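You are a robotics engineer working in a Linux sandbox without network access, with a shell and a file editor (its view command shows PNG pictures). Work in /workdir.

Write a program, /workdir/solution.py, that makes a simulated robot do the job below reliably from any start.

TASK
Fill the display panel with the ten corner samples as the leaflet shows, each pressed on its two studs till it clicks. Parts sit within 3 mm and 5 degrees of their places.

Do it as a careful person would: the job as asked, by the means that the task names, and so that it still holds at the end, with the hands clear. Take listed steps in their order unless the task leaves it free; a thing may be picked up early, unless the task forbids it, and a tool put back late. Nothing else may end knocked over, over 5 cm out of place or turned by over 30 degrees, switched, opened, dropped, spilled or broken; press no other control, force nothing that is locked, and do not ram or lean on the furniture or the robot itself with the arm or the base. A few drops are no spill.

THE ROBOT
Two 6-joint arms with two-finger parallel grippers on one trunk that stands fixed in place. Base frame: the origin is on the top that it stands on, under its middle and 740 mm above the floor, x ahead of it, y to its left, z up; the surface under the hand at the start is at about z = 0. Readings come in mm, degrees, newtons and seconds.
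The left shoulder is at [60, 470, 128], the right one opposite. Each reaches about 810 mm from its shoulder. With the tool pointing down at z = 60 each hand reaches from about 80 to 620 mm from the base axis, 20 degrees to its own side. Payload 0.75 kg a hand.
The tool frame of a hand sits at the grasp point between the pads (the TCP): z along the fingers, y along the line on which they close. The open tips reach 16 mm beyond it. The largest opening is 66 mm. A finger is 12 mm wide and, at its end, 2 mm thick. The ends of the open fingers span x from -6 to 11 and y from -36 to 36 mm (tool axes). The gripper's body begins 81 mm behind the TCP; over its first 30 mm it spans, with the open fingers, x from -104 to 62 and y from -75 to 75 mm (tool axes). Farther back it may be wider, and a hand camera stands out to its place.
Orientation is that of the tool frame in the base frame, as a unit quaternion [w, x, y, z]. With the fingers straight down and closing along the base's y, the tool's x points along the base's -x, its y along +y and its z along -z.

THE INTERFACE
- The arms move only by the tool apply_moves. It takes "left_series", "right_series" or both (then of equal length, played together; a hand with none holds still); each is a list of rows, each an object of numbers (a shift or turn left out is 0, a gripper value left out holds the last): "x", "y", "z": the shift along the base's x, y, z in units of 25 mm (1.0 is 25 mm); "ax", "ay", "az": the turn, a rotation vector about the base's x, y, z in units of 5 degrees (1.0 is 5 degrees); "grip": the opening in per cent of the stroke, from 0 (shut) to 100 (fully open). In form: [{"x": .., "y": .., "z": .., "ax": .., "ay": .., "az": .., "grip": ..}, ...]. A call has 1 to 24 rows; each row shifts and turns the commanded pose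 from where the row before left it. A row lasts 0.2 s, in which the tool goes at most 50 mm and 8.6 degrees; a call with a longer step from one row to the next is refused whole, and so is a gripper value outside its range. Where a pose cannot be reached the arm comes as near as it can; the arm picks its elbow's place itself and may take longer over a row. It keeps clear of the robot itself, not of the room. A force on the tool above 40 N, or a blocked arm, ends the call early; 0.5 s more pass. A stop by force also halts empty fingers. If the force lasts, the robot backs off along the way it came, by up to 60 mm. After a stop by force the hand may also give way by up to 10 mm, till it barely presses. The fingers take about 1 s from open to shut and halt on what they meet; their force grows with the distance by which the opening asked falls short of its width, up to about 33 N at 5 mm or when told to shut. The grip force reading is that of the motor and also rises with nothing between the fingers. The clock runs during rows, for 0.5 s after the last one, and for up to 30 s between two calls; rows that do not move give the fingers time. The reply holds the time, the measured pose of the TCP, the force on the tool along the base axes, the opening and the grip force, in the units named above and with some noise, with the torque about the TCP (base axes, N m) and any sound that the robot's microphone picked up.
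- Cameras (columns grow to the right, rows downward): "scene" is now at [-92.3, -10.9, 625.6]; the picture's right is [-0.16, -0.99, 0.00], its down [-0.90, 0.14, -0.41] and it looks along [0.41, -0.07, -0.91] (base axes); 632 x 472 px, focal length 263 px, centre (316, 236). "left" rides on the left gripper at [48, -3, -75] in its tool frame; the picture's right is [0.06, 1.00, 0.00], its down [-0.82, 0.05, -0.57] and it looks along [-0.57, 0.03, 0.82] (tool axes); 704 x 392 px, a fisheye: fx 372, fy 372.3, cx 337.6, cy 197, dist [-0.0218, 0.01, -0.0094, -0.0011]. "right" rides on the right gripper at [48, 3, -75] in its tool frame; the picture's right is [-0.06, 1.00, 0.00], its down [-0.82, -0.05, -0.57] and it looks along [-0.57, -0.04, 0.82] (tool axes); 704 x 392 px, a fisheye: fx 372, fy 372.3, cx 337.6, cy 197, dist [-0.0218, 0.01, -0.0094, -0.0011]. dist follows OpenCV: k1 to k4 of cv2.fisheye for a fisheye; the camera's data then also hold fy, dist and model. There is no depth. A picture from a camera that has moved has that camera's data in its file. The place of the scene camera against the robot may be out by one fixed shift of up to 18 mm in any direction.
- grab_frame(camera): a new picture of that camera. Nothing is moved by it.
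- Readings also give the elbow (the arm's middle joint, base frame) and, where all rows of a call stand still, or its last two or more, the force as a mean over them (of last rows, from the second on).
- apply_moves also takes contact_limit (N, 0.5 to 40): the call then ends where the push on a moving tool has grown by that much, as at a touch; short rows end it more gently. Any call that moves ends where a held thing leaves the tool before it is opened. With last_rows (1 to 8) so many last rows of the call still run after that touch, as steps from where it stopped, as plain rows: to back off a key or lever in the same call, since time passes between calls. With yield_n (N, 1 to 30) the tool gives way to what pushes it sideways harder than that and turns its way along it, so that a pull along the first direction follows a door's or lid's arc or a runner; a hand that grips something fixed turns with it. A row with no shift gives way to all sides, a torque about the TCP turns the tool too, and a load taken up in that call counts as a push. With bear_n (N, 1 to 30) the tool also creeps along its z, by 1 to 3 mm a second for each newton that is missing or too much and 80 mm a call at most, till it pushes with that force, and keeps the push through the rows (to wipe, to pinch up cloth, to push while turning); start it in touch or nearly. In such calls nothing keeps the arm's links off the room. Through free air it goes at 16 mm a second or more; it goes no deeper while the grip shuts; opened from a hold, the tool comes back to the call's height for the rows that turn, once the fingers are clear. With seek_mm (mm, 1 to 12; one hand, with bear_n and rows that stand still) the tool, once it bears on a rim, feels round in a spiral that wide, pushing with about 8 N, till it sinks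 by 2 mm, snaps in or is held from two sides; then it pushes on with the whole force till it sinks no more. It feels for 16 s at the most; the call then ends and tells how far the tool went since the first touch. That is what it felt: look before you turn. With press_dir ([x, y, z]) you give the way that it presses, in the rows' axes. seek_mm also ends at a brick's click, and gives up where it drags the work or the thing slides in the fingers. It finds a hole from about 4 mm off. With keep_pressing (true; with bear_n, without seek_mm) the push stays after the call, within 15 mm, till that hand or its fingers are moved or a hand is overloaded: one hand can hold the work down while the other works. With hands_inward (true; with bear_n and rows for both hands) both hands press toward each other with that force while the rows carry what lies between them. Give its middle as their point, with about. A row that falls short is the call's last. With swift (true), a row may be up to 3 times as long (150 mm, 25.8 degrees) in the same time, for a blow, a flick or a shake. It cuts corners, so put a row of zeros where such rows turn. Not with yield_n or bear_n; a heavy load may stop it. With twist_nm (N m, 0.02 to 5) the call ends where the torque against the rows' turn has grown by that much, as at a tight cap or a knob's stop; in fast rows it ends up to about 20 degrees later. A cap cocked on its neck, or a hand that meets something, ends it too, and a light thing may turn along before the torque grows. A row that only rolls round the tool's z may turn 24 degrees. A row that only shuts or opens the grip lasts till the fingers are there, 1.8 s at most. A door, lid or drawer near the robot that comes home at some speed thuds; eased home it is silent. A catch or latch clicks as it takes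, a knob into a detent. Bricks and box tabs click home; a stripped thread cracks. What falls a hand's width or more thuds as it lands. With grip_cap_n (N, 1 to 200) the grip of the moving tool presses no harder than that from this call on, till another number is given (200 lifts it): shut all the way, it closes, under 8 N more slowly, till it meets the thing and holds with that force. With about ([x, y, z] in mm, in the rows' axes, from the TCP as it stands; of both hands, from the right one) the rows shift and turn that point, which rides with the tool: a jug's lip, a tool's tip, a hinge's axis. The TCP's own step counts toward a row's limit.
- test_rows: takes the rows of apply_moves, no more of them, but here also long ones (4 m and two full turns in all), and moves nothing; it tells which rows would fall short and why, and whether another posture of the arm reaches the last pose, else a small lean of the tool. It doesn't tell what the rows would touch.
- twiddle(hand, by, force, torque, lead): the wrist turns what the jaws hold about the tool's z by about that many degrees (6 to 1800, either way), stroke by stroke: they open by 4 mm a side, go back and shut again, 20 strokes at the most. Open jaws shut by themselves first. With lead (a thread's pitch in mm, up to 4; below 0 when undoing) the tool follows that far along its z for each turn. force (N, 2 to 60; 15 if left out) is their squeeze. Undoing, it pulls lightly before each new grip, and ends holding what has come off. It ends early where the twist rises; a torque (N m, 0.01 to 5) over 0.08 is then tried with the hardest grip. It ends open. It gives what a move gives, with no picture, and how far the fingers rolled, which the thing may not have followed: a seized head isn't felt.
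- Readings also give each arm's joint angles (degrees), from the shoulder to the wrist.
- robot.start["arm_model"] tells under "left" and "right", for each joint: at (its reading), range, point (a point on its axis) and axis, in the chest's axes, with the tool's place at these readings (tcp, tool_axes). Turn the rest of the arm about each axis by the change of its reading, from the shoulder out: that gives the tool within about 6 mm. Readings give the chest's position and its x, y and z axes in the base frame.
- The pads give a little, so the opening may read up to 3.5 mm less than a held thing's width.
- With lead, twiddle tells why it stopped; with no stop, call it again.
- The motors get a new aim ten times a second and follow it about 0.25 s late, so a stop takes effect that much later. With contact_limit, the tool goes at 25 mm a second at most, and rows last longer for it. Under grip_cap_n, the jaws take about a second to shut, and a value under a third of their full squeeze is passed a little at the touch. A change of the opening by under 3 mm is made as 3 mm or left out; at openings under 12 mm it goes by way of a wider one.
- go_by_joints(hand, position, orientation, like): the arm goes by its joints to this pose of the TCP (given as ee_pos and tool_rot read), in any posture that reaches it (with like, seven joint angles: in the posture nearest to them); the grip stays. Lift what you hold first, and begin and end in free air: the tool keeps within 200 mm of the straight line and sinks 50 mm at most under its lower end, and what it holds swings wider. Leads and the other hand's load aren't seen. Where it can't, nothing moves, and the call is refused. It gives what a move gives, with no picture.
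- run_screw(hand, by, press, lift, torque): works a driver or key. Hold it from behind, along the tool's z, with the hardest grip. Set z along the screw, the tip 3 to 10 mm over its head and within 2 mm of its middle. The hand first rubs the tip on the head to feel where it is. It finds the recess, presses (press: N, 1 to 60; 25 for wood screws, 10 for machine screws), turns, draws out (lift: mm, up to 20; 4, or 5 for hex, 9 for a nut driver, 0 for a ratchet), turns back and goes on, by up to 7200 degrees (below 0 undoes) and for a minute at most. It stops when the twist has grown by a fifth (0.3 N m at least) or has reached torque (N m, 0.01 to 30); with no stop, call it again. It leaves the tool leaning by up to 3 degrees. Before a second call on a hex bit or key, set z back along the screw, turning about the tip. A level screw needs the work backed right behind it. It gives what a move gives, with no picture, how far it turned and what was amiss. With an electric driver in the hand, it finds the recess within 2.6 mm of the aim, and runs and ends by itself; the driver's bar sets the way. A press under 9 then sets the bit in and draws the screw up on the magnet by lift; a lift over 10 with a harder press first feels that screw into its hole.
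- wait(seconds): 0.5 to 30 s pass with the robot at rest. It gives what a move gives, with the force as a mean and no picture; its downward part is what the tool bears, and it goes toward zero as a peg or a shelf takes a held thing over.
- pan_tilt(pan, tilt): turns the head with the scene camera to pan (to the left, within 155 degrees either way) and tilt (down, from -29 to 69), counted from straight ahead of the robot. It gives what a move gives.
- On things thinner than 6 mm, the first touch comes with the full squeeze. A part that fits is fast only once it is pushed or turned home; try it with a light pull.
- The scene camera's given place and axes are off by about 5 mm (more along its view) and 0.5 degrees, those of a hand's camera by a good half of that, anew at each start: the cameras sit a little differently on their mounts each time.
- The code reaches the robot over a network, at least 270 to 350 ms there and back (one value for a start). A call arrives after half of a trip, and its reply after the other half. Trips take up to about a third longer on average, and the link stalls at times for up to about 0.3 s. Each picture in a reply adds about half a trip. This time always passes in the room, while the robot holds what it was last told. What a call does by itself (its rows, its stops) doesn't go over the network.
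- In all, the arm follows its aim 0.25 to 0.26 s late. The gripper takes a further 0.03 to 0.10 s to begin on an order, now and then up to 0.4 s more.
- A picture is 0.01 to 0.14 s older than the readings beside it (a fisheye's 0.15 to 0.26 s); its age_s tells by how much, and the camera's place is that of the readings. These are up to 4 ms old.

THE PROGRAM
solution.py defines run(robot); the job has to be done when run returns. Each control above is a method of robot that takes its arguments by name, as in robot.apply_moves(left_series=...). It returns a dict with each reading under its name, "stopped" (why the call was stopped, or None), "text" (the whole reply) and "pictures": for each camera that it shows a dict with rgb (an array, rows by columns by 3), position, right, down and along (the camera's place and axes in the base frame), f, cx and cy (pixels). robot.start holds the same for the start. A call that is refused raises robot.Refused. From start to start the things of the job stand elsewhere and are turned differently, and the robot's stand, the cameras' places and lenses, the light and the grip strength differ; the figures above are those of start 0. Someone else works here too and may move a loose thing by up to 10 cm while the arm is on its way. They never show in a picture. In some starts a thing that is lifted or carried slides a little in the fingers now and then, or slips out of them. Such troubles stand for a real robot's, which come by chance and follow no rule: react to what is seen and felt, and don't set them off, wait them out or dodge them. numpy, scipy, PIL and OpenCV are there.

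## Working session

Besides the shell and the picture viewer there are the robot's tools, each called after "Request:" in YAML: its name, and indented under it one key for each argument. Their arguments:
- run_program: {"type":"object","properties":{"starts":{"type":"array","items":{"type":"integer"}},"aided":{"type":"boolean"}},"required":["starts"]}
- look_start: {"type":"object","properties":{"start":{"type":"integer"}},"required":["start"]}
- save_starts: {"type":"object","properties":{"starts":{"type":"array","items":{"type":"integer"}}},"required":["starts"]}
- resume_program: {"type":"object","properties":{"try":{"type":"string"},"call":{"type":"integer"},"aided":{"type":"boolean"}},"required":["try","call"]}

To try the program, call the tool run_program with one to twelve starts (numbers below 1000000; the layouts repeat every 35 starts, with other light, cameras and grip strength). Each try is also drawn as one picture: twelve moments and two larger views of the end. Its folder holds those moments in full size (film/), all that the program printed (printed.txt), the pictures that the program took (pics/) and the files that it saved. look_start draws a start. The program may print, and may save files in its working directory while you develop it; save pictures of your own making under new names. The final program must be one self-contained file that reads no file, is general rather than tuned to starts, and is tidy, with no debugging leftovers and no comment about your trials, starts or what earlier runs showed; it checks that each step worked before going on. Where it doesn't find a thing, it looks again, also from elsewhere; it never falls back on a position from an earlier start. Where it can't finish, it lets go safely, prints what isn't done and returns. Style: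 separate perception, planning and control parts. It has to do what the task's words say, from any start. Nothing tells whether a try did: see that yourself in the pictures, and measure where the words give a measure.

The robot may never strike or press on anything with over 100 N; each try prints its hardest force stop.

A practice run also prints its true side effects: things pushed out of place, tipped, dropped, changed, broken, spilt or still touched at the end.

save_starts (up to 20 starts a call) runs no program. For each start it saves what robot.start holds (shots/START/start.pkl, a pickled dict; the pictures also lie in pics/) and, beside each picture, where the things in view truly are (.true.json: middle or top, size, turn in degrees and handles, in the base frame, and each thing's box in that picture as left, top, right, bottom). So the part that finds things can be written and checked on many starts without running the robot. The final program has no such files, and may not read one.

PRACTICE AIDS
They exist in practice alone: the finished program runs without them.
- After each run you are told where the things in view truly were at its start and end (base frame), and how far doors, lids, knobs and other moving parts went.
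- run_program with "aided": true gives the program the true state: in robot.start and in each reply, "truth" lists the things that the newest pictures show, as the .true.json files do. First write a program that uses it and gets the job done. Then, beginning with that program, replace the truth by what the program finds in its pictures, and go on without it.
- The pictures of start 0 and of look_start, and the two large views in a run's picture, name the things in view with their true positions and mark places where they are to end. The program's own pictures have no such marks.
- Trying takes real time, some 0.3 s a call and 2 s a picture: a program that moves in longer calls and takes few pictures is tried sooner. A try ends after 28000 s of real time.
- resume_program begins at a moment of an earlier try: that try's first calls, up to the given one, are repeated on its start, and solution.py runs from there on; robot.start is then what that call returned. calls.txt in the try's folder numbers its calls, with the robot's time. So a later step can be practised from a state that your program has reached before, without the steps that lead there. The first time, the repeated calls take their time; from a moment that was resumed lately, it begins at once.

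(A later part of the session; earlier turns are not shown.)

```bash
cd /workdir; cat > tmp/q4.py <<'E'
import pickle,numpy as np
np.set_printoptions(precision=1,suppress=True,linewidth=220)
o=pickle.load(open('tmp/held_stats.pkl','rb'))
first=[];last=(None,None,-99)
for x in o:
    if not(x[0]==last[0] and x[2]==last[1] and x[1]-last[2]<14): first.append(x)
    last=(x[0],x[2],x[1])
A=np.array([x[3:] for x in first],float); print(len(A))
for n,c in zip('true est dx dy dz rx ry rz'.split(),A.T): print(n,np.percentile(c,[0,1,5,50,95,99,100]))
for x in first:
    if abs(x[9])>4.5 or abs(x[7])>4 or abs(x[8])>3 or x[3]>7: print(x[:4],np.array(x[4:]))
E
python tmp/q4.py; for s in 024_start14:200 024_start23:57 030_start14:238 029_start12:388; do r=${s%:*}; i=${s#*:}; echo == $s; awk -v i=$i '$1>=i-8 && $1<=i+22' runs/$r/trace.txt | cut -c1-190 | head -14; done
```

```text
825
true [ 0.   0.   0.   1.  17.8 30.8 37. ]
est [ 0.   0.1  0.2  0.7 17.  30.3 37.8]
dx [-9.2 -2.5 -1.5 -0.2  1.8  2.5  3.4]
dy [-2.6 -1.8 -1.3 -0.1  1.5  1.9  2.2]
dz [-15.6  -2.5  -0.6   0.1   0.9   4.7  20.7]
rx [-3.9 -1.7 -1.  -0.   0.8  1.5  6.7]
ry [-13.6  -4.3  -0.8  -0.1   0.6   2.1  27.1]
rz [-1.3 -0.8 -0.5 -0.   0.5  0.9  1.3]
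('022_start15', 30, 'blue', 13) [12.3 -0.9  0.3 -0.3  1.2  0.9  0.2 27. ]
('022_start15', 95, 'silver', 9) [ 9.8 -1.   0.4  0.4 -0.6 -0.1 -0.5 26. ]
('022_start22', 32, 'blue', 10) [10.1  2.3 -0.2  0.6 -0.8 -0.8 -0.  29. ]
('022_start9', 31, 'blue', 8) [ 8.7 -0.5  0.4  0.  -0.9  0.1  0.1 30. ]
('023_start1', 302, 'green', 10) [10.2 -2.1 -0.3 -0.1 -0.1  0.2 -0.  30. ]
('023_start4', 294, 'orange', 5) [ 6.  -0.2  1.3  1.3  5.4  0.1 -0.  27. ]
('023_start5', 31, 'blue', 8) [ 9.7 -0.5 -0.   0.2  0.  -0.   1.  31. ]
('023_start5', 85, 'silver', 10) [10.8 -0.4  0.1  0.6 -0.1  0.  -0.3 26. ]
('023_start5', 281, 'green', 13) [13.5 -0.7 -0.7  0.5  0.5 -0.5  0.4 26. ]
('023_start6', 292, 'green', 9) [ 9.1  1.   1.9 -0.2 -0.  -0.2  0.  24. ]
('023_start7', 160, 'brown', 10) [ 9.5 -0.8 -0.2  0.3 -0.7 -0.3  0.  28. ]
('023_start8', 31, 'blue', 9) [ 9.  -0.8 -0.8  0.1 -1.6 -0.7  0.5 30. ]
('024_start13', 89, 'silver', 0) [ 3.9 -1.9 -0.4  4.6 -1.6 -4.5 -0.4 37. ]
('024_start13', 152, 'brown', 9) [ 8.7  0.4 -0.1  0.3 -0.6 -0.5 -0.2 25. ]
('024_start14', 200, 'pink', 19) [10.   1.9 -0.2  6.2 -2.2 -8.9  0.4 17. ]
('024_start16', 202, 'pink', 8) [ 8.6 -0.7  0.5  0.4  0.7  0.1 -0.9 29. ]
('024_start16', 284, 'green', 9) [ 9.2  0.8 -0.8  0.7  0.4 -0.3  0.5 24. ]
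('024_start17', 87, 'silver', 9) [ 9.7  1.3 -0.4 -3.9 -0.9  1.6 -0.1 27. ]
('024_start18', 34, 'blue', 10) [ 9.3  3.1  0.1  1.1 -0.4 -0.7  0.1 28. ]
('024_start21', 151, 'brown', 9) [ 9.6  0.  -1.   0.3 -0.2 -0.1 -0.  29. ]
('024_start21', 258, 'orange', 13) [12.9  1.9 -2.  -0.6 -1.4 -2.7 -0.2 20. ]
('024_start23', 57, 'gold', 24) [15.9 -3.2  0.8  9.8 -2.7 14.9  1.3 -5. ]
('024_start24', 31, 'blue', 12) [10.7 -0.4 -0.  -0.5  1.5  0.2  0.3 31. ]
('024_start24', 157, 'brown', 10) [10.1 -0.1  0.1 -0.3  0.1  0.1 -0.  30. ]
('024_start7', 164, 'brown', 10) [ 9.3 -0.6 -1.1  0.4 -0.9 -0.5 -0.1 29. ]
('026_start0', 31, 'blue', 10) [10.  -0.2  0.   0.2  0.4  0.1  0.5 24. ]
('026_start17', 86, 'silver', 8) [ 8.7  0.5  0.8 -0.2 -0.9 -0.2 -0.2 28. ]
('026_start25', 279, 'pink', 0) [ 13.2  -9.2  -2.1  20.7  -0.2 -13.6  -1.    9. ]
('026_start27', 150, 'brown', 8) [ 8.4  0.3 -0.4 -0.2 -0.  -0.2  0.1 26. ]
('026_start27', 303, 'green', 11) [10.8 -0.9  0.6  0.8  0.7 -0.4  0.2 27. ]
('026_start28', 31, 'blue', 10) [ 9.7 -1.6 -0.5  0.  -0.4  0.   0.4 29. ]
('026_start28', 103, 'silver', 8) [ 7.3  0.   0.3  0.8 -0.8 -0.6 -0.5 26. ]
('026_start28', 163, 'brown', 8) [ 7.6  0.  -0.4  0.5 -1.6  0.7  0.2 30. ]
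('026_start29', 97, 'silver', 0) [ 5.  -2.1 -1.   6.  -1.9 -5.5 -0.3 36. ]
('026_start33', 165, 'brown', 10) [ 9.8 -0.1 -1.1 -0.3  0.1 -0.1  0.3 28. ]
('026_start33', 283, 'orange', 9) [ 9.1  0.3 -0.6  0.2  0.1 -0.1  0.1 28. ]
('026_start33', 306, 'green', 8) [ 8.7  0.1 -0.6 -0.1  0.2  0.1 -0.5 30. ]
('027_start15', 32, 'blue', 14) [13.3 -1.   1.7  0.   0.7  0.3 -0.  26. ]
('027_start15', 50, 'blue', 17) [16.5 -2.2  1.1 -0.  -0.1 -0.3  0.1 34. ]
('027_start3', 48, 'blue', 17) [17.   0.7 -0.4 -0.4 -0.3  0.1 -0.5 34. ]
('027_start3', 114, 'silver', 9) [ 9.  -0.8  0.7  0.7 -1.  -0.5  0.1 26. ]
('027_start8', 31, 'blue', 9) [ 8.8 -0.4 -0.5 -0.3 -1.1 -0.8  0.9 30. ]
('028_start15', 32, 'blue', 14) [16.5 -1.5  1.2  3.2 -0.4 -2.9 -0.3 27. ]
('028_start15', 69, 'blue', 16) [17.  -1.4  1.7 -0.2  0.9  0.1  0.1 32. ]
('028_start15', 146, 'silver', 9) [ 9.3 -0.7 -1.   0.7 -0.6 -0.2  0.5 26. ]
('028_start3', 48, 'blue', 18) [17.5  0.9  0.2  0.   0.4  0.2  0.2 34. ]
('028_start3', 110, 'silver', 9) [ 8.9 -0.1 -0.   0.7 -1.3 -0.6  0.4 27. ]
('028_start3', 128, 'silver', 27) [26.8 -0.4  1.   0.3 -0.5 -0.1  0.2 23. ]
('028_start3', 328, 'white', 13) [12.7  0.9 -1.3  0.2  0.2  0.1 -0.5 36. ]
('028_start3', 371, 'orange', 11) [11.4  0.7  0.2  0.2 -0.9 -0.8 -0.3 37. ]
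('028_start31', 53, 'blue', 26) [25.9 -1.   0.   0.7  0.6  0.1 -0.1 38. ]
('028_start31', 97, 'gold', 25) [24.7 -0.4 -0.3  0.5  0.   0.1  0.4 30. ]
('028_start32', 253, 'pink', 8) [ 8.4 -0.2 -0.2  0.3  0.  -0.8  0.2 52. ]
('028_start32', 336, 'orange', 14) [14.3 -1.2  0.2  1.  -0.9 -0.2 -0.3 24. ]
('028_start8', 31, 'blue', 9) [ 9.2 -0.9 -0.3  0.4 -0.6 -0.5  0.1 29. ]
('028_start8', 101, 'silver', 18) [17.6  0.4  1.4 -0.1 -0.7  0.1  0.  36. ]
('028_start8', 307, 'white', 12) [11.7 -0.3 -0.6  0.4  0.2 -0.   0.2 29. ]
('029_start1', 49, 'blue', 4) [ 3.9 -2.7 -1.5  3.3 -0.2  6.5  0.8 45. ]
('029_start1', 221, 'brown', 8) [ 8.  -1.6  0.9 -0.4  0.6 -0.2 -0.6 48. ]
('029_start1', 352, 'green', 10) [10.2 -2.1  1.3 -0.3  0.4 -0.3 -0.  28. ]
('029_start10', 53, 'blue', 23) [23.4  0.7  0.3 -0.2 -0.5 -0.1  0.1 21. ]
('029_start10', 112, 'gold', 19) [19.  -1.1 -0.2  0.6  0.2 -0.4 -0.  30. ]
('029_start10', 187, 'black', 13) [12.9 -0.7  0.2 -0.  -0.5  0.3  0.1 26. ]
('029_start10', 229, 'brown', 8) [ 7.6 -0.4 -1.3  0.  -0.1 -0.1 -0.6 51. ]
('029_start11', 158, 'brown', 35) [36.2  0.2  1.3 -0.1 -0.4 -0.9 -0.5 27. ]
('029_start12', 111, 'gold', 16) [16.  -1.   0.   0.3  0.1 -0.1 -0.  32. ]
('029_start12', 286, 'pink', 21) [21.7  0.1  0.4  0.3 -0.   0.5 -0.  44. ]
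('029_start12', 388, 'green', 0) [27.5 -1.4  0.  12.5  0.4 27.1  1.   9. ]
('029_start15', 30, 'blue', 13) [12.6 -0.7  0.4 -0.3  1.2  0.7  0.1 27. ]
('029_start15', 48, 'blue', 15) [15.3 -1.9  1.4 -0.1  0.7 -0.2  0.1 34. ]
('029_start15', 119, 'silver', 9) [ 9.4 -1.   0.7  0.8 -1.  -0.3  0.  25. ]
('029_start15', 134, 'silver', 28) [27.8 -2.  -0.5  1.3 -0.3  1.2  0.3 30. ]
('029_start15', 286, 'pink', 18) [17.4 -1.5 -0.   0.6  0.1  0.2 -0.1 36. ]
('029_start15', 384, 'green', 19) [19.9 -2.5 -0.2  0.7  0.8  0.2 -0.  50. ]
('029_start2', 169, 'brown', 8) [ 5.1  1.7  2.   8.4  0.6 -8.7 -0.8 54. ]
('029_start2', 226, 'red', 20) [20.2 -1.  -2.1 -0.8 -0.1 -0.1 -0.3 47. ]
('029_start34', 320, 'orange', 21) [20.9 -1.  -0.7  0.5  0.2 -0.   0.3 25. ]
('029_start34', 360, 'green', 9) [ 8.7 -1.3 -0.7  0.1  0.6 -0.3  0.1 25. ]
('029_start34', 377, 'green', 32) [32.   0.5 -0.2  0.5 -0.4 -0.3  0.2 30. ]
('029_start5', 31, 'blue', 9) [10.6 -0.9 -0.1  0.5  0.8  0.2  0.4 30. ]
('029_start5', 64, 'blue', 12) [12.4 -1.2  0.   0.7  0.2 -1.   0.6 35. ]
('029_start5', 138, 'silver', 10) [10.6 -0.8  2.2  2.1  4.9 -1.3 -0.1 26. ]
('029_start5', 283, 'pink', 18) [20.4  0.1  1.8 -0.1 -0.8 -1.  -0.7 38. ]
('029_start5', 347, 'orange', 13) [13.4 -1.2 -1.   0.8 -1.2 -1.5 -0.  26. ]
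('029_start5', 371, 'green', 13) [13.3 -0.7  1.1 -0.1 -0.1 -0.1 -0.  24. ]
('029_start5', 390, 'green', 17) [16.8 -0.4  1.9 -0.3  0.2  0.7 -0.1 53. ]
('029_start7', 153, 'silver', 26) [25.6  0.4 -0.6  0.7 -0.8 -0.7  0.1 20. ]
('029_start7', 205, 'brown', 10) [ 9.7 -0.7 -0.2 -0.1 -0.4 -0.2 -0.  29. ]
('029_start7', 282, 'pink', 21) [22.1  0.   1.  -0.3 -0.2  1.4 -0.3 38. ]
('029_start7', 318, 'white', 14) [13.7 -0.2 -1.  -0.1  0.2 -0.1  0.  27. ]
('029_start7', 365, 'orange', 28) [28.4  1.7  0.9  0.8  1.2 -0.3  0.  40. ]
('029_start9', 31, 'blue', 8) [ 8.4 -0.6 -1.3  0.4 -1.6  0.   0.2 30. ]
('029_start9', 346, 'orange', 25) [25.5 -0.8  0.3  0.5  0.6 -0.7 -0.  25. ]
('029_start9', 389, 'green', 31) [31.7 -0.8  1.1  0.7  2.   0.6 -1.  27. ]
('030_start12', 114, 'gold', 17) [16.9 -0.3 -0.1 -0.3  0.  -0.1 -0.1 31. ]
('030_start12', 230, 'red', 26) [ 9.5 -1.5 -0.3  5.4  0.4 -9.9 -0.5  0. ]
('030_start12', 251, 'red', 13) [12.6 -0.7  0.2 -0.4  0.2 -0.1 -0.2 30. ]
('030_start12', 345, 'white', 11) [10.6 -1.1  1.  -0.1  0.1  0.   0.4 35. ]
('030_start12', 413, 'orange', 19) [18.5 -1.   0.5  0.3 -0.1 -0.2  0.2 22. ]
('030_start13', 48, 'blue', 17) [16.8  1.6 -0.2  0.9  0.2 -0.4  0.3 35. ]
('030_start13', 107, 'gold', 19) [19.2  0.1 -0.   0.1  0.1  0.  -0.1 32. ]
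('030_start13', 207, 'brown', 8) [ 8.3  0.2  0.2 -0.2 -0.2  0.  -0.  25. ]
('030_start13', 262, 'red', 17) [17.4  1.9 -0.1  0.1 -0.4 -0.5 -0.6 53. ]
('030_start13', 386, 'orange', 13) [13.2  1.8  1.   0.3 -0.4  0.2 -0.3 27. ]
('030_start13', 413, 'green', 0) [ 5.8  1.1 -0.2  4.7 -1.  -6.   0.2 39. ]
('030_start14', 238, 'pink', 22) [ 12.9   2.5  -0.5   5.9  -3.5 -12.3  -0.6  10. ]
('030_start14', 342, 'orange', 31) [30.9  1.5  0.2 -0.3 -0.6 -0.5  0.  24. ]
('030_start16', 49, 'blue', 31) [31.5  0.9  0.2 -0.1 -0.1 -0.2  0.1 20. ]
('030_start16', 89, 'gold', 24) [24.2  0.9  0.6 -0.5 -0.7 -0.   0.2 30. ]
('030_start16', 262, 'pink', 9) [ 8.7 -0.5  1.2  0.6 -0.6 -0.4 -0.1 29. ]
('030_start16', 349, 'green', 9) [ 9.   0.8  0.5  0.8  0.1 -0.1  0.1 24. ]
('030_start16', 371, 'green', 22) [21.5  0.5 -0.5 -0.2 -0.3 -0.3 -0.2 39. ]
('030_start18', 33, 'blue', 9) [ 8.7  3.3  0.4  1.1 -0.7 -0.6  0.2 28. ]
('030_start18', 205, 'red', 15) [15.2  1.9  0.6  1.   0.4 -0.1  0.1 54. ]
('030_start18', 305, 'orange', 36) [35.8  2.7 -0.5 -0.4  0.  -0.2  0.  27. ]
('030_start19', 372, 'green', 26) [26.4 -0.4  1.3  0.2  0.2  0.1 -0.1 34. ]
('030_start20', 102, 'gold', 29) [29.6 -2.4  0.8  1.6  0.3  0.1 -0.2 29. ]
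('030_start20', 261, 'red', 10) [10.5 -0.  -0.7  0.9  2.9  0.6  0.2 60. ]
('030_start20', 414, 'green', 17) [17.4 -0.4 -0.3 -0.6  0.3 -0.4  0.3 52. ]
('030_start21', 50, 'blue', 14) [14.2  1.5 -0.5  0.3 -0.2  0.  -0.2 34. ]
('030_start21', 184, 'black', 35) [35.2 -0.2  0.5 -0.1  0.4  0.1 -0.1 16. ]
('030_start21', 208, 'brown', 9) [ 9.4  0.4  0.4  0.1  0.5  0.6 -0.3 29. ]
('030_start21', 331, 'white', 37) [37.8  0.  -0.7  0.2  0.7  0.1 -1.2 34. ]
('030_start21', 360, 'orange', 13) [12.8  1.6 -0.9  0.5 -0.2 -0.1 -0.3 17. ]
('030_start21', 374, 'orange', 22) [21.3  2.  -0.6 -0.3 -0.7  0.5 -0.  22. ]
('030_start22', 32, 'blue', 9) [ 9.7  2.2 -0.4  0.9 -0.7 -0.7 -0.  30. ]
('030_start22', 49, 'blue', 14) [13.3  0.  -0.5  0.1 -0.7 -0.5 -0.2 37. ]
('030_start23', 51, 'blue', 28) [28.2 -0.8  0.1  0.7  0.4  0.  -0.  19. ]
('030_start23', 92, 'gold', 1) [ 6.2 -0.4 -0.4  2.7 -3.9 -3.6 -0.6 35. ]
('030_start23', 108, 'gold', 31) [30.5  0.7  0.7 -0.3 -0.1 -3.   0.3 14. ]
('030_start23', 144, 'gold', 16) [15.6 -0.4  0.1  0.3  0.3 -0.2  0.3 38. ]
('030_start23', 351, 'pink', 17) [16.4 -1.2  0.3 -0.5  0.1  0.3  0.1 41. ]
('030_start23', 468, 'green', 18) [17.4  0.3 -0.6  0.5 -1.2  0.   0.  48. ]
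('030_start24', 31, 'blue', 11) [11.1 -0.5 -1.3 -0.   0.3  0.1  0.1 31. ]
('030_start24', 62, 'blue', 30) [27.4 -0.6  1.7 -1.5  1.3  2.2  0.1 37. ]
('030_start24', 106, 'gold', 1) [  0.7   2.    0.4 -15.6  -1.3  -1.7   0.3  53. ]
('030_start24', 123, 'gold', 15) [15.  -0.4 -0.6  0.3  0.1 -0.3 -0.  36. ]
('030_start24', 179, 'silver', 14) [14.2 -1.3  1.5  1.2  0.6  1.7  0.3 36. ]
('030_start24', 221, 'black', 23) [23.4 -0.3 -0.5 -2.5 -0.2  4.4  0.4 21. ]
('030_start24', 249, 'brown', 9) [ 9.8  0.5  0.9  0.1 -0.5 -1.2 -0.3 30. ]
('030_start24', 386, 'orange', 14) [13.8 -0.3 -1.2  0.5 -0.1 -0.3 -0.  26. ]
('030_start4', 106, 'silver', 8) [ 7.9 -1.1 -0.8 -0.3 -0.7 -0.5 -0.1 28. ]
('030_start4', 194, 'brown', 8) [ 7.8  1.4 -0.8  3.4  2.6 -7.3  0.  38. ]
('030_start4', 349, 'orange', 3) [ 4.6 -0.1  1.4  1.2  6.7  0.5  0.1 29. ]
('030_start4', 364, 'orange', 15) [15.1 -0.6 -0.5  0.3 -0.2 -0.5  0.2 26. ]
('030_start4', 397, 'green', 1) [ 2.4  3.4  0.6 -9.5 -2.1 -1.2 -0.8 32. ]
== 024_start14:200
192   370 == pink left at [ 209.9  401.7   17.5 -162.2    0. ] hold [ 9.  33.  21.5] lean 0 flipped False
194   374   lying pink True 0.98 202 moved [ 5.1  1.1  0.9 -0.  -0.3  5.5] z,tilt [9.9 0.3] ([205.0, 403.0, 18.0], -21.0, 0, [9.0, 26.0])
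200   381   held True 0.78 102 slid [ 1.9 -0.2  6.2 -2.2 -8.9  0.4]
200   381   took gap [ 8.4 31.7  9.9] w 17.4
206   393   put down
207   393 == pink left at [288.8 203.   17.5 134.8   0. ] hold [44.9  9.  22.3] lean 10 flipped True
209   398   lying pink True 0.86 154 moved [-2.3  2.3 -0.1 -0.1  0.2  0.8] z,tilt [8.9 0.2] ([290.0, 202.0, 18.0], -89.0, 0, [9.0, 26.0])
215   405   took gap [41.3  8.7  7.1] w 17.0
217   409   held True 0.99 83 slid [-0.4 -0.1  0.6 -0.4  2.5  0.3]
217   409   holes [ 0.5 -0.1 38.7  0.8  0.1 37.3] (373, 0.79) F [-2.9  6.6 -1. ]
221   414   holes [ 0.8 -0.1  8.2  0.8 -0.1  8.1] (221, 0.78) F [ 1.9 -6.1 -2.3]
== 024_start23:57
 50    94   lying gold True 0.97 234 moved [-0.7 -0.2 -1.6 -0.4  0.1  1.1] z,tilt [7.4 0.4] ([510.0, 337.0, 19.0], 16.0, 0, [9.0, 29.0])
 57   103   held True 0.65 117 slid [-3.2  0.8  9.8 -2.7 14.9  1.3]
 57   103   took gap [44.8 11.7 12.4] w 22.2
 59   108   held True 0.96 159 slid [-1.5 -0.1 -1.6  0.1  8.1 -1.3]
 59   108   holes [ 1.5 -2.5 38.1  1.3 -3.  34.2] (106, 0.93) F [-3.5  3.8 -0.7]
 62   112   holes [1.2 0.3 8.3 1.2 0.3 8.3] (64, 0.89) F [ 4.1 -6.1 -1.4]
 67   118   holes [ 1.6 -1.1  4.6  1.6 -1.1  4.8] (62, 0.89) F [-0.6  0.1  6.7]
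 68   129    ! apply_moves stopped in row 6 (left hand): it sank and bears again, or is held from two sides; the commanded pose is now th  
 68   129   seek F [0.1 0.3 9.4]
 69   129   holes [0.  0.2 1.3 0.1 0.2 1.5] (57, 0.88) F [0.1 0.3 9.4]
 76   139   press left in grip False [ 5.7 -6.2 31.2] w 21.8
== 030_start14:238
231   452   lying pink True 0.99 204 moved [ 6.7  0.4  0.3 -0.2 -0.3  5.6] z,tilt [9.3 0.3] ([205.0, 403.0, 18.0], -21.0, 0, [9.0, 26.0])
238   460   held True 0.8 90 slid [  2.5  -0.5   5.9  -3.5 -12.3  -0.6]
238   460   took gap [ 7.7 33.   9. ] w 17.9
239   465    ! apply_moves stopped in row 7 (left hand): the held thing left the tool; the commanded pose is now the measured one  
239   465 SETBACK in put_down the left hand was stopped: stopped in row 7 (left hand): the held thing left the tool; the commanded pose is now the measured one
242   471 survey [] [355.7 -17.6  -0.4]
243   471 == pink left at [ 237.3  340.9   17.5 -171.2    0. ] hold [35.9  9.  22.3] lean 10 flipped False
246   482   lying pink True 0.79 132 moved [ 5.7  0.8 -0.2  0.4 -0.1  1.4] z,tilt [8.8 0.5] ([233.0, 342.0, 18.0], -35.0, 0, [9.0, 26.0])
246   482   tumbled pink True 0.79 133 at [ 231.7  339.1   17.  -169.8    1.2] ([233.0, 342.0, 18.0], -35.0, 0, [9.0, 26.0])
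252   496   took gap [32.9  8.9  6.4] w 16.8
254   501   holes [ 0.9 -0.7 39.   1.1 -0.6 39.2] (219, 0.86) F [-2.7  6.2 -0.9]
258   506   held True 0.9 117 slid [-0.8 -1.6  3.  -3.3  1.6 -0.6]
258   506   holes [0.8 1.3 5.3 0.8 1.3 7.7] (136, 0.86) F [ 1.3  0.3 -1.4]
== 029_start12:388
380   644 == green right at [ 253.6 -237.3   18.   135.5    0. ] hold [10.  44.9 22.3] lean 10 flipped True
382   650   lying green True 0.94 210 moved [-1.4 -2.9  1.   0.4 -0.  -2.1] z,tilt [10.   0.4] ([253.0, -240.0, 18.0], -92.0, 0, [9.0, 27.0])
388   658   held True 0.98 172 slid [-1.4  0.  12.5  0.4 27.1  1. ]
388   658   took gap [10.4 43.2 16.3] w 20.0
389   660    ! apply_moves stopped in row 1 (right hand): the held thing left the tool; the commanded pose is now the measured one  
389   660 SETBACK in mount the right hand was stopped: stopped in row 1 (right hand): the held thing left the tool; the commanded pose is now the measured one
395   668 survey [] [360.6  -9.2   0.6]
396   668 == green right at [ 246.7 -247.3   18.   129.5    0. ] hold [10.  42.  21.5] lean 0 flipped True
398   674   lying green True 0.95 217 moved [ 1.5 -3.2  0.8  0.5  0.   2.6] z,tilt [9.8 0.5] ([245.0, -248.0, 18.0], -94.0, 0, [9.0, 27.0])
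405   683   held True 0.68 117 slid [-1.1 -0.1 -0.2 -0.3 -0.6 -0.6]
405   683   took gap [ 9.8 42.6  5.7] w 19.2
407   688   holes [-1.5 -0.7 38.8 -1.4 -0.7 38.7] (308, 0.94) F [-2.5 -6.1 -1.1]
410   692   held True 0.74 89 slid [  3.1  -0.7   7.   -0.7 -22.1   0.2]
410   692   holes [-1.6 -1.7 18.4 -1.5 -4.   6.2] (227, 0.9) F [-0.2 -0.1  0.8]
```

```bash
cd /workdir; cat src/a_geometry.py src/b_picture.py
```

```text
"""Fill the display panel with the ten corner samples, as the leaflet shows.

Lengths are in mm, angles in degrees, forces in N. A pose is a 4 x 4 matrix.
"Read" poses come from the motors; "true" poses are the calibrated ones.
"""
from contextlib import suppress
from copy import copy
from dataclasses import dataclass, field
from functools import partial
from itertools import product
from operator import itemgetter

import cv2
import numpy as np
from scipy import ndimage
from scipy.optimize import linprog
from scipy.spatial.transform import Rotation


# ======================================================================
# Geometry
# ======================================================================

def pose(position=(0, 0, 0), turn=(0, 0, 0)):
    """The pose with this position and this rotation vector."""
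    matrix = np.eye(4)
    matrix[:3, :3] = cv2.Rodrigues(np.radians(np.asarray(turn, float)))[0]
    matrix[:3, 3] = position
    return matrix


def frame(axes, position):
    matrix = np.eye(4)
    matrix[:3, :3] = axes
    matrix[:3, 3] = position
    return matrix


def flat_pose(x, y, z, yaw):
    return pose((x, y, z), (0, 0, yaw))


def invert(matrix):
    return frame(matrix[:3, :3].T, -matrix[:3, :3].T @ matrix[:3, 3])


def transform(matrix, points):
    return np.asarray(points) @ matrix[:3, :3].T + matrix[:3, 3]


def step_pose(step):
    """The pose of a step: three shifts and a rotation vector."""
    return pose(step[:3], step[3:])


def step_of(matrix):
    return np.r_[matrix[:3, 3], np.degrees(Rotation.from_matrix(matrix[:3, :3]).as_rotvec())]


def shifted(matrix, shift):
    return pose(shift) @ matrix


def raised(matrix, height):
    return shifted(matrix, (0, 0, height))


def yaw_of(matrix):
    return np.degrees(np.arctan2(matrix[1, 0], matrix[0, 0]))


def tilt_of(matrix):
    return np.degrees(np.arccos(np.clip(matrix[2, 2], -1, 1)))


def unit(vectors):
    return vectors / (np.linalg.norm(vectors, axis=-1, keepdims=True) + 1e-12)


def grid(*axes):
    """Every combination of the values on these axes, one a row."""
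    return np.stack(np.meshgrid(*axes, indexing="ij"), -1).reshape(-1, len(axes)).astype(float)


def span(reach, step):
    """Evenly spaced values from -reach to reach, zero among them."""
    count = int(round(reach / step))
    return np.arange(-count, count + 1) * float(step)


def jacobian(function, point, delta=1e-3):
    base = function(point)
    return np.stack([(function(point + delta * e) - base) / delta for e in np.eye(len(point))], 1)


def spread_about(pivot, spread):
    """The covariance of a thing's steps, when it shifts and turns by this much in a pivot's frame."""
    slopes = jacobian(lambda step: step_of(pivot @ step_pose(step) @ invert(pivot)), np.zeros(6))
    return slopes @ np.diag(spread) ** 2 @ slopes.T


class Linkage:
    """An arm's joints: waist, shoulder, elbow, forearm roll, wrist and tool roll."""

    USED = [0, 1, 3, 4, 5, 6]

    def __init__(self, model, chest):
        points = np.array(model["point"])
        upper = points[3] - points[1]
        self.shoulder = points[1] + chest
        self.upper = np.linalg.norm(upper)
        self.crank = np.degrees(np.arccos(upper[2] / self.upper)) - model["at"][1]
        self.fore = np.linalg.norm(points[5] - points[3])
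        self.hand = np.linalg.norm(model["tcp"] - points[5])
        self.limits = np.array(model["range"])[self.USED]
        mirror = np.sign(model["axis"][0][2])
        self.signs = np.array([mirror, 1, 1, mirror, 1, mirror])

    def chain(self, joints):
        """The tool's pose, a point on each joint's axis, and those axes."""
        waist = pose(self.shoulder, (0, 0, joints[0]))
        elbow = transform(waist @ pose(turn=(0, joints[1] + self.crank, 0)), (0, 0, self.upper))
        fore = frame(waist[:3, :3], elbow) @ pose(turn=(0, joints[1] + joints[2], 0))
        wrist = fore @ pose((0, 0, self.fore), (0, 0, joints[3])) @ pose(turn=(0, joints[4], 0))
        tool = wrist @ pose((0, 0, self.hand), (0, 0, joints[5]))
        points = np.array([self.shoulder, self.shoulder, elbow, elbow, wrist[:3, 3], wrist[:3, 3]])
        axes = np.array([waist[:3, 2], waist[:3, 1], waist[:3, 1], fore[:3, 2], wrist[:3, 1], tool[:3, 2]])
        return tool, points, axes

    def tool(self, joints):
        return self.chain(joints)[0]

    def joints(self, tool):
        """The joint angles of a tool pose; beyond reach the arm comes out stretched."""
        x, y, z = tool[:3, 3] - self.hand * tool[:3, 2] - self.shoulder
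        cosine = (x * x + y * y + z * z - self.upper ** 2 - self.fore ** 2) / (2 * self.upper * self.fore)
        bend = np.arccos(np.clip(cosine, -1, 1))
        rise = np.arctan2(np.hypot(x, y), z)
        rise -= np.arctan2(self.fore * np.sin(bend), self.upper + self.fore * np.cos(bend))
        waist, rise, bend = np.degrees([np.arctan2(y, x), rise, bend])
        rest = invert(pose(turn=(0, 0, waist)) @ pose(turn=(0, rise + bend, 0))) @ tool
        wrist = np.degrees([np.arctan2(rest[1, 2], rest[0, 2]), np.arccos(np.clip(rest[2, 2], -1, 1)),
                            np.arctan2(rest[2, 1], -rest[2, 0])])
        return np.r_[waist, rise - self.crank, bend + self.crank, wrist]

    def between(self, first, last, turn, shift):
        """Poses in steps of at most this turn and shift, on a straight line from one posture to another."""
        start, end = self.tool(first)[:3, 3], self.tool(last)[:3, 3]
        count = int(max(np.abs(last - first).max() // turn, np.linalg.norm(end - start) // shift)) + 1
        return [frame(self.tool(first + share * (last - first))[:3, :3], start + share * (end - start))
                for share in np.arange(1, count + 1) / count]

    def margin(self, joints):
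        """The angle left to the nearest joint stop, or to a nearly stretched elbow."""
        stops = min((joints - self.limits[:, 0]).min(), (self.limits[:, 1] - joints).min())
        return min(stops, joints[2] - self.crank - 24)

    def torques(self, joints, force, at=None):
        """The joint torques (N m) with which the arm exerts a force, at the TCP unless told."""
        tool, points, axes = self.chain(joints)
        levers = (tool[:3, 3] if at is None else at) - points
        return (np.cross(levers, force) * axes).sum(1) / 1000

    def loads(self, joints):
        """How the arm's own weight loads each joint, on a scale of about one."""
        tool, points, _ = self.chain(joints)
        arm = self.torques(joints, (0, 0, -2), points[4])
        hand = self.torques(joints, (0, 0, -5), tool[:3, 3])
        return np.r_[arm[:3], hand[3:]]


# ======================================================================
# Perception: pictures and model fitting
# ======================================================================

class Picture:
    """A camera's picture with its lens model and its read pose."""

    # A finger's outline as the hand's camera sees it, in the tool's frame, with y counted from its pad.
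    FINGER = np.array([(8, 0, 16.6), (-1.5, 0, 16.3), (-25, 6, -45), (-30, 7, -60), (-30, 120, -60),
                       (20, 120, -36), (20, 22, -35), (18.5, 22, -33)])

    def __init__(self, data):
        self.rgb = np.ascontiguousarray(data["rgb"], np.uint8)
        self.focal = np.array([data["f"], data.get("fy", data["f"])], np.float32)
        self.centre = np.array([data["cx"], data["cy"]], np.float32)
        self.fisheye = np.array(data["dist"], np.float32) if data.get("model") == "fisheye" else None
        left, _, right = np.linalg.svd(np.array([data["right"], data["down"], data["along"]]).T)
        self.camera = frame(left @ right, data["position"])
        self.smooth = cv2.GaussianBlur(self.rgb.astype(np.float32), (0, 0), 0.7) + 10
        self.tone = np.log(self.smooth)
        self.clear = np.ones(self.rgb.shape[:2], np.float32)

    def project(self, points):
        """The pixels of points given in the camera's frame."""
        across, depth = points[..., :2], points[..., 2:]
        if self.fisheye is None:
            return across / np.maximum(depth, 1) * self.focal + self.centre
        radius = np.hypot(across[..., :1], across[..., 1:]) + 1e-6
        angle = np.minimum(np.arctan2(radius, depth), 1.3)
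        k, square = self.fisheye, angle * angle
        bent = angle * (1 + square * (k[0] + square * (k[1] + square * (k[2] + square * k[3]))))
        return across * (bent / radius) * self.focal + self.centre

    def cover(self, outline, margin):
        """Mark what lies within an outline (points in the camera's frame) as hidden."""
        pixels = self.project(np.linspace(outline, np.roll(outline, -1, 0), 8, axis=1).reshape(-1, 3))
        pixels = np.round(pixels).astype(np.int32)
        cv2.fillPoly(self.clear, [pixels], 0)
        cv2.polylines(self.clear, [pixels], True, 0, 2 * margin + 1)

    def cover_fingers(self, mount, opening):
        for side in (1, -1):
            self.cover(transform(invert(mount), (self.FINGER + (0, opening / 2, 0)) * (1, side, 1)), 4)
        self.clear[cv2.dilate((cv2.medianBlur(self.rgb, 5).max(2) < 3).astype(np.uint8), np.ones((9, 9))) > 0] = 0

    def without(self, samples):
        """This picture with samples, each a moulding and its pose in the camera's frame, marked as hidden."""
        rest = copy(self)
        rest.clear = self.clear.copy()
        for moulding, placed in samples:
            for piece in np.round(self.project(transform(placed, moulding.pieces))).astype(np.int32):
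                cv2.fillConvexPoly(rest.clear, cv2.convexHull(piece), 0)
        return rest

    def colours(self, points):
        """The colours at points in the camera's frame: brightness, red over green and green over blue."""
        return look_up(self.tone, self.project(points)) @ np.float32([[1 / 3, 1, 0], [1 / 3, -1, 1], [1 / 3, 0, -1]])

    def shows(self, points):
        return look_up(self.clear, self.project(points)) > 0.99


def look_up(image, pixels):
    """An image's values at these pixels; zero outside it."""
    flat = np.asarray(pixels, np.float32).reshape(-1, 2)
    width = 4096
    padded = np.full((len(flat) // width + 1, width, 2), -9, np.float32)
    padded.reshape(-1, 2)[:len(flat)] = flat
    values = cv2.remap(image, padded, None, cv2.INTER_LINEAR)
    return values.reshape(-1, *image.shape[2:])[:len(flat)].reshape(pixels.shape[:-1] + image.shape[2:])


@dataclass
class Matches:
    """Model points, the pixels where they were seen, and the directions in which that counts."""
    points: np.ndarray
    pixels: np.ndarray
    normals: np.ndarray
    weights: np.ndarray

    def __add__(self, other):
        return Matches(*(np.concatenate([a, b]) for a, b in zip(vars(self).values(), vars(other).values())))

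    def errors(self, picture, placed):
        return ((picture.project(transform(placed, self.points)) - self.pixels) * self.normals).sum(1)


@dataclass
class Fit:
    """A thing's pose in a camera's frame, how well it is known, and which of its model's points were found."""
    placed: np.ndarray
    information: np.ndarray
    points: np.ndarray
    agreed: np.ndarray

    @property
    def count(self):
        return int(self.agreed.sum())

    @property
    def support(self):
        return self.count / max(len(self.agreed), 1)


def cross_sections(picture, image, placed, points, tangents, reach):
    """Cut an image across model lines; each cut is a mean over a short piece of its line."""
    pixels = picture.project(transform(placed, points))
    along = picture.project(transform(placed, points + tangents)) - pixels
    normals = unit(along)[:, ::-1] * (-1, 1)
    offsets = span(reach, 0.5)
    cuts = pixels[:, None] + normals[:, None] * offsets[:, None]
    values = np.mean([look_up(image, cuts + share * along[:, None]) for share in (-1, -0.5, 0, 0.5, 1)], 0)
    return pixels, normals, offsets, values


def nearest_peaks(response, offsets, least):
    """For each cut, the offset and height of the peak that is strong and near its middle."""
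    before, here, after = response[:, :-2], response[:, 1:-1], response[:, 2:]
    nearness = np.exp(-(offsets[1:-1] / offsets[-1]) ** 2 * 1.5)
    merit = np.where((here >= before) & (here > after), here / (here + 2 * least) * nearness, 0)
    best = np.arange(len(response)), merit.argmax(1)
    a, b, c = before[best], here[best], after[best]
    offset = offsets[1:-1][best[1]] + 0.25 * (a - c) / np.minimum(a - 2 * b + c, -1e-9)
    found = (merit[best] > 0) & (b > least)
    return np.where(found, offset, 0), np.where(found, b, 0)


def contrast(steps):
    """The size of steps in tone; a change of colour counts for more than one of brightness."""
    grey = steps.mean(-1)
    return np.sqrt(grey ** 2 + 3 * ((steps - grey[..., None]) ** 2).sum(-1))


def match_edges(picture, placed, points, tangents, reach, least=0.012):
    """Match model edges with steps of brightness or colour."""
    pixels, normals, offsets, cuts = cross_sections(picture, picture.smooth, placed, points, tangents, reach + 1)
    steps = (cuts[:, 2:] - cuts[:, :-2]) / (cuts.mean(1, keepdims=True) + 1)
    offset, height = nearest_peaks(contrast(steps), offsets[1:-1], least)
    return Matches(points, pixels + normals * offset[:, None], normals, height / (height + 2 * least))


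def fit_pose(picture, match, start, expected, covariance, reaches, noise=0.5):
    """Refine a pose against a picture, near an expected pose, matching within ever smaller reaches."""
    placed, prior = start, np.linalg.inv(covariance)
    for reach in reaches:
        matches = match(placed, reach)
        scale = max(reach / 4, 0.6)
        for _ in range(3):
            errors = matches.errors(picture, placed)
            slopes = jacobian(lambda step: matches.errors(picture, placed @ step_pose(step)), np.zeros(6))
            weights = matches.weights / (1 + (errors / scale) ** 2) ** 2 / max(noise, scale / 2) ** 2
            information = slopes.T @ (slopes * weights[:, None])
            pull = slopes.T @ (weights * errors) + prior @ step_of(invert(expected) @ placed)
            placed = placed @ step_pose(-np.linalg.solve(information + prior, pull))
    agreed = (matches.weights > 0) & (np.abs(matches.errors(picture, placed)) < 1.0)
    return Fit(placed, information, matches.points, agreed)


class EdgeView:
    """Finds things in one picture by the edges of their models. Poses are in the camera's frame."""

    DIRECTIONS = 12

    def __init__(self, picture, spacing, shrink, blur):
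        self.picture, self.spacing, self.shrink = picture, spacing, shrink
        right, down = (cv2.Sobel(picture.tone, -1, *order, scale=1 / 8) for order in ((1, 0), (0, 1)))
        xx, yy, both = (self.shrunk(contrast(slope) ** 2) for slope in (right, down, right + down))
        angles = np.arange(self.DIRECTIONS, dtype=np.float32)[:, None, None] * np.float32(np.pi / self.DIRECTIONS)
        cos, sin = np.cos(angles), np.sin(angles)
        steps = np.sqrt(np.maximum(xx * cos ** 2 + yy * sin ** 2 + (both - xx - yy) * cos * sin, 0))
        steps = np.maximum(steps - 1.5 * np.roll(steps, self.DIRECTIONS // 2, 0), 0)
        steps = steps / (steps + 0.03) * self.shrunk(picture.clear)
        self.steps = np.vstack([cv2.GaussianBlur(layer, (0, 0), blur / shrink) for layer in steps])

    def shrunk(self, image):
        return cv2.resize(image, None, fx=1 / self.shrink, fy=1 / self.shrink, interpolation=cv2.INTER_AREA)

    def scores(self, model, placed, shifts):
        """How well a model's edges fit at a pose that is moved by each of these shifts."""
        points, tangents, weights = model.edges(invert(placed)[:3, 3], 2.5 * self.spacing)
        points, tangents = transform(placed, points), tangents @ placed[:3, :3].T
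        along = self.picture.project(points + tangents) - self.picture.project(points)
        layers = np.round(np.arctan2(along[:, 0], -along[:, 1]) / np.pi * self.DIRECTIONS) % self.DIRECTIONS
        pixels = self.picture.project((points + shifts[:, None]).astype(np.float32))
        clear = look_up(self.picture.clear, pixels) * weights
        pixels = (pixels + 0.5) / self.shrink - 0.5
        pixels[..., 1] += layers * (len(self.steps) // self.DIRECTIONS)
        return (look_up(self.steps, pixels) * clear).sum(1) / (clear.sum(1) + 0.25 * weights.sum())

    def search(self, model, poses, shifts, count=1):
        """The best few of these poses, each moved by the shift that suits it best, with their scores."""
        found = []
        for placed in poses:
            scores = self.scores(model, placed, shifts)
            found.append((scores.max(), shifted(placed, shifts[scores.argmax()])))
        return sorted(found, key=lambda pair: -pair[0])[:count]

    def fit(self, model, start, covariance, reaches):
        """Refine a pose; the covariance, in the model's frame, says how it may differ."""
        def match(placed, reach):
            points, tangents, weights = model.edges(invert(placed)[:3, 3], self.spacing)
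            seen = self.picture.shows(transform(placed, points))
            matches = match_edges(self.picture, placed, points[seen], tangents[seen], reach)
            matches.weights *= weights[seen]
            return matches
        return fit_pose(self.picture, match, start, start, covariance, reaches)


class Slab:
    """The rectangular top of a board with a rim, round the origin of its frame."""

    def __init__(self, half, rim):
        self.rectangles = [half, half - rim]

    def edges(self, eye, spacing):
        edges = []
        for (x, y), side in product(self.rectangles, (1, -1)):
            edges += [(side * x, t, 0, 0, spacing / 3, 0) for t in span(y - 3 * spacing, 3 * spacing)]
            edges += [(t, side * y, 0, spacing / 3, 0, 0) for t in span(x - 3 * spacing, 3 * spacing)]
        return np.array(edges)[:, :3], np.array(edges)[:, 3:], np.ones(len(edges))


class Fingertips:
    """The outline of both fingers' ends as the hand's camera sees it, in the tool's frame."""

    LINES = np.array([[(12, 9, 0), (9.4, 3, 14)], [(7.5, 0.3, 17.2), (0, 0.3, 17.2)], [(-2.5, 0.5, 14), (-7.6, 1.9, 0)]])

    def __init__(self, opening):
        self.lines = np.vstack([(self.LINES + (0, opening / 2, 0)) * (1, side, 1) for side in (1, -1)])

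    def edges(self, eye, spacing):
        starts, ends = self.lines.transpose(1, 0, 2)
        points = np.linspace(starts, ends, 8, axis=1).reshape(-1, 3)
        return points, np.repeat((ends - starts) / 20, 8, axis=0), np.ones(len(points))
```

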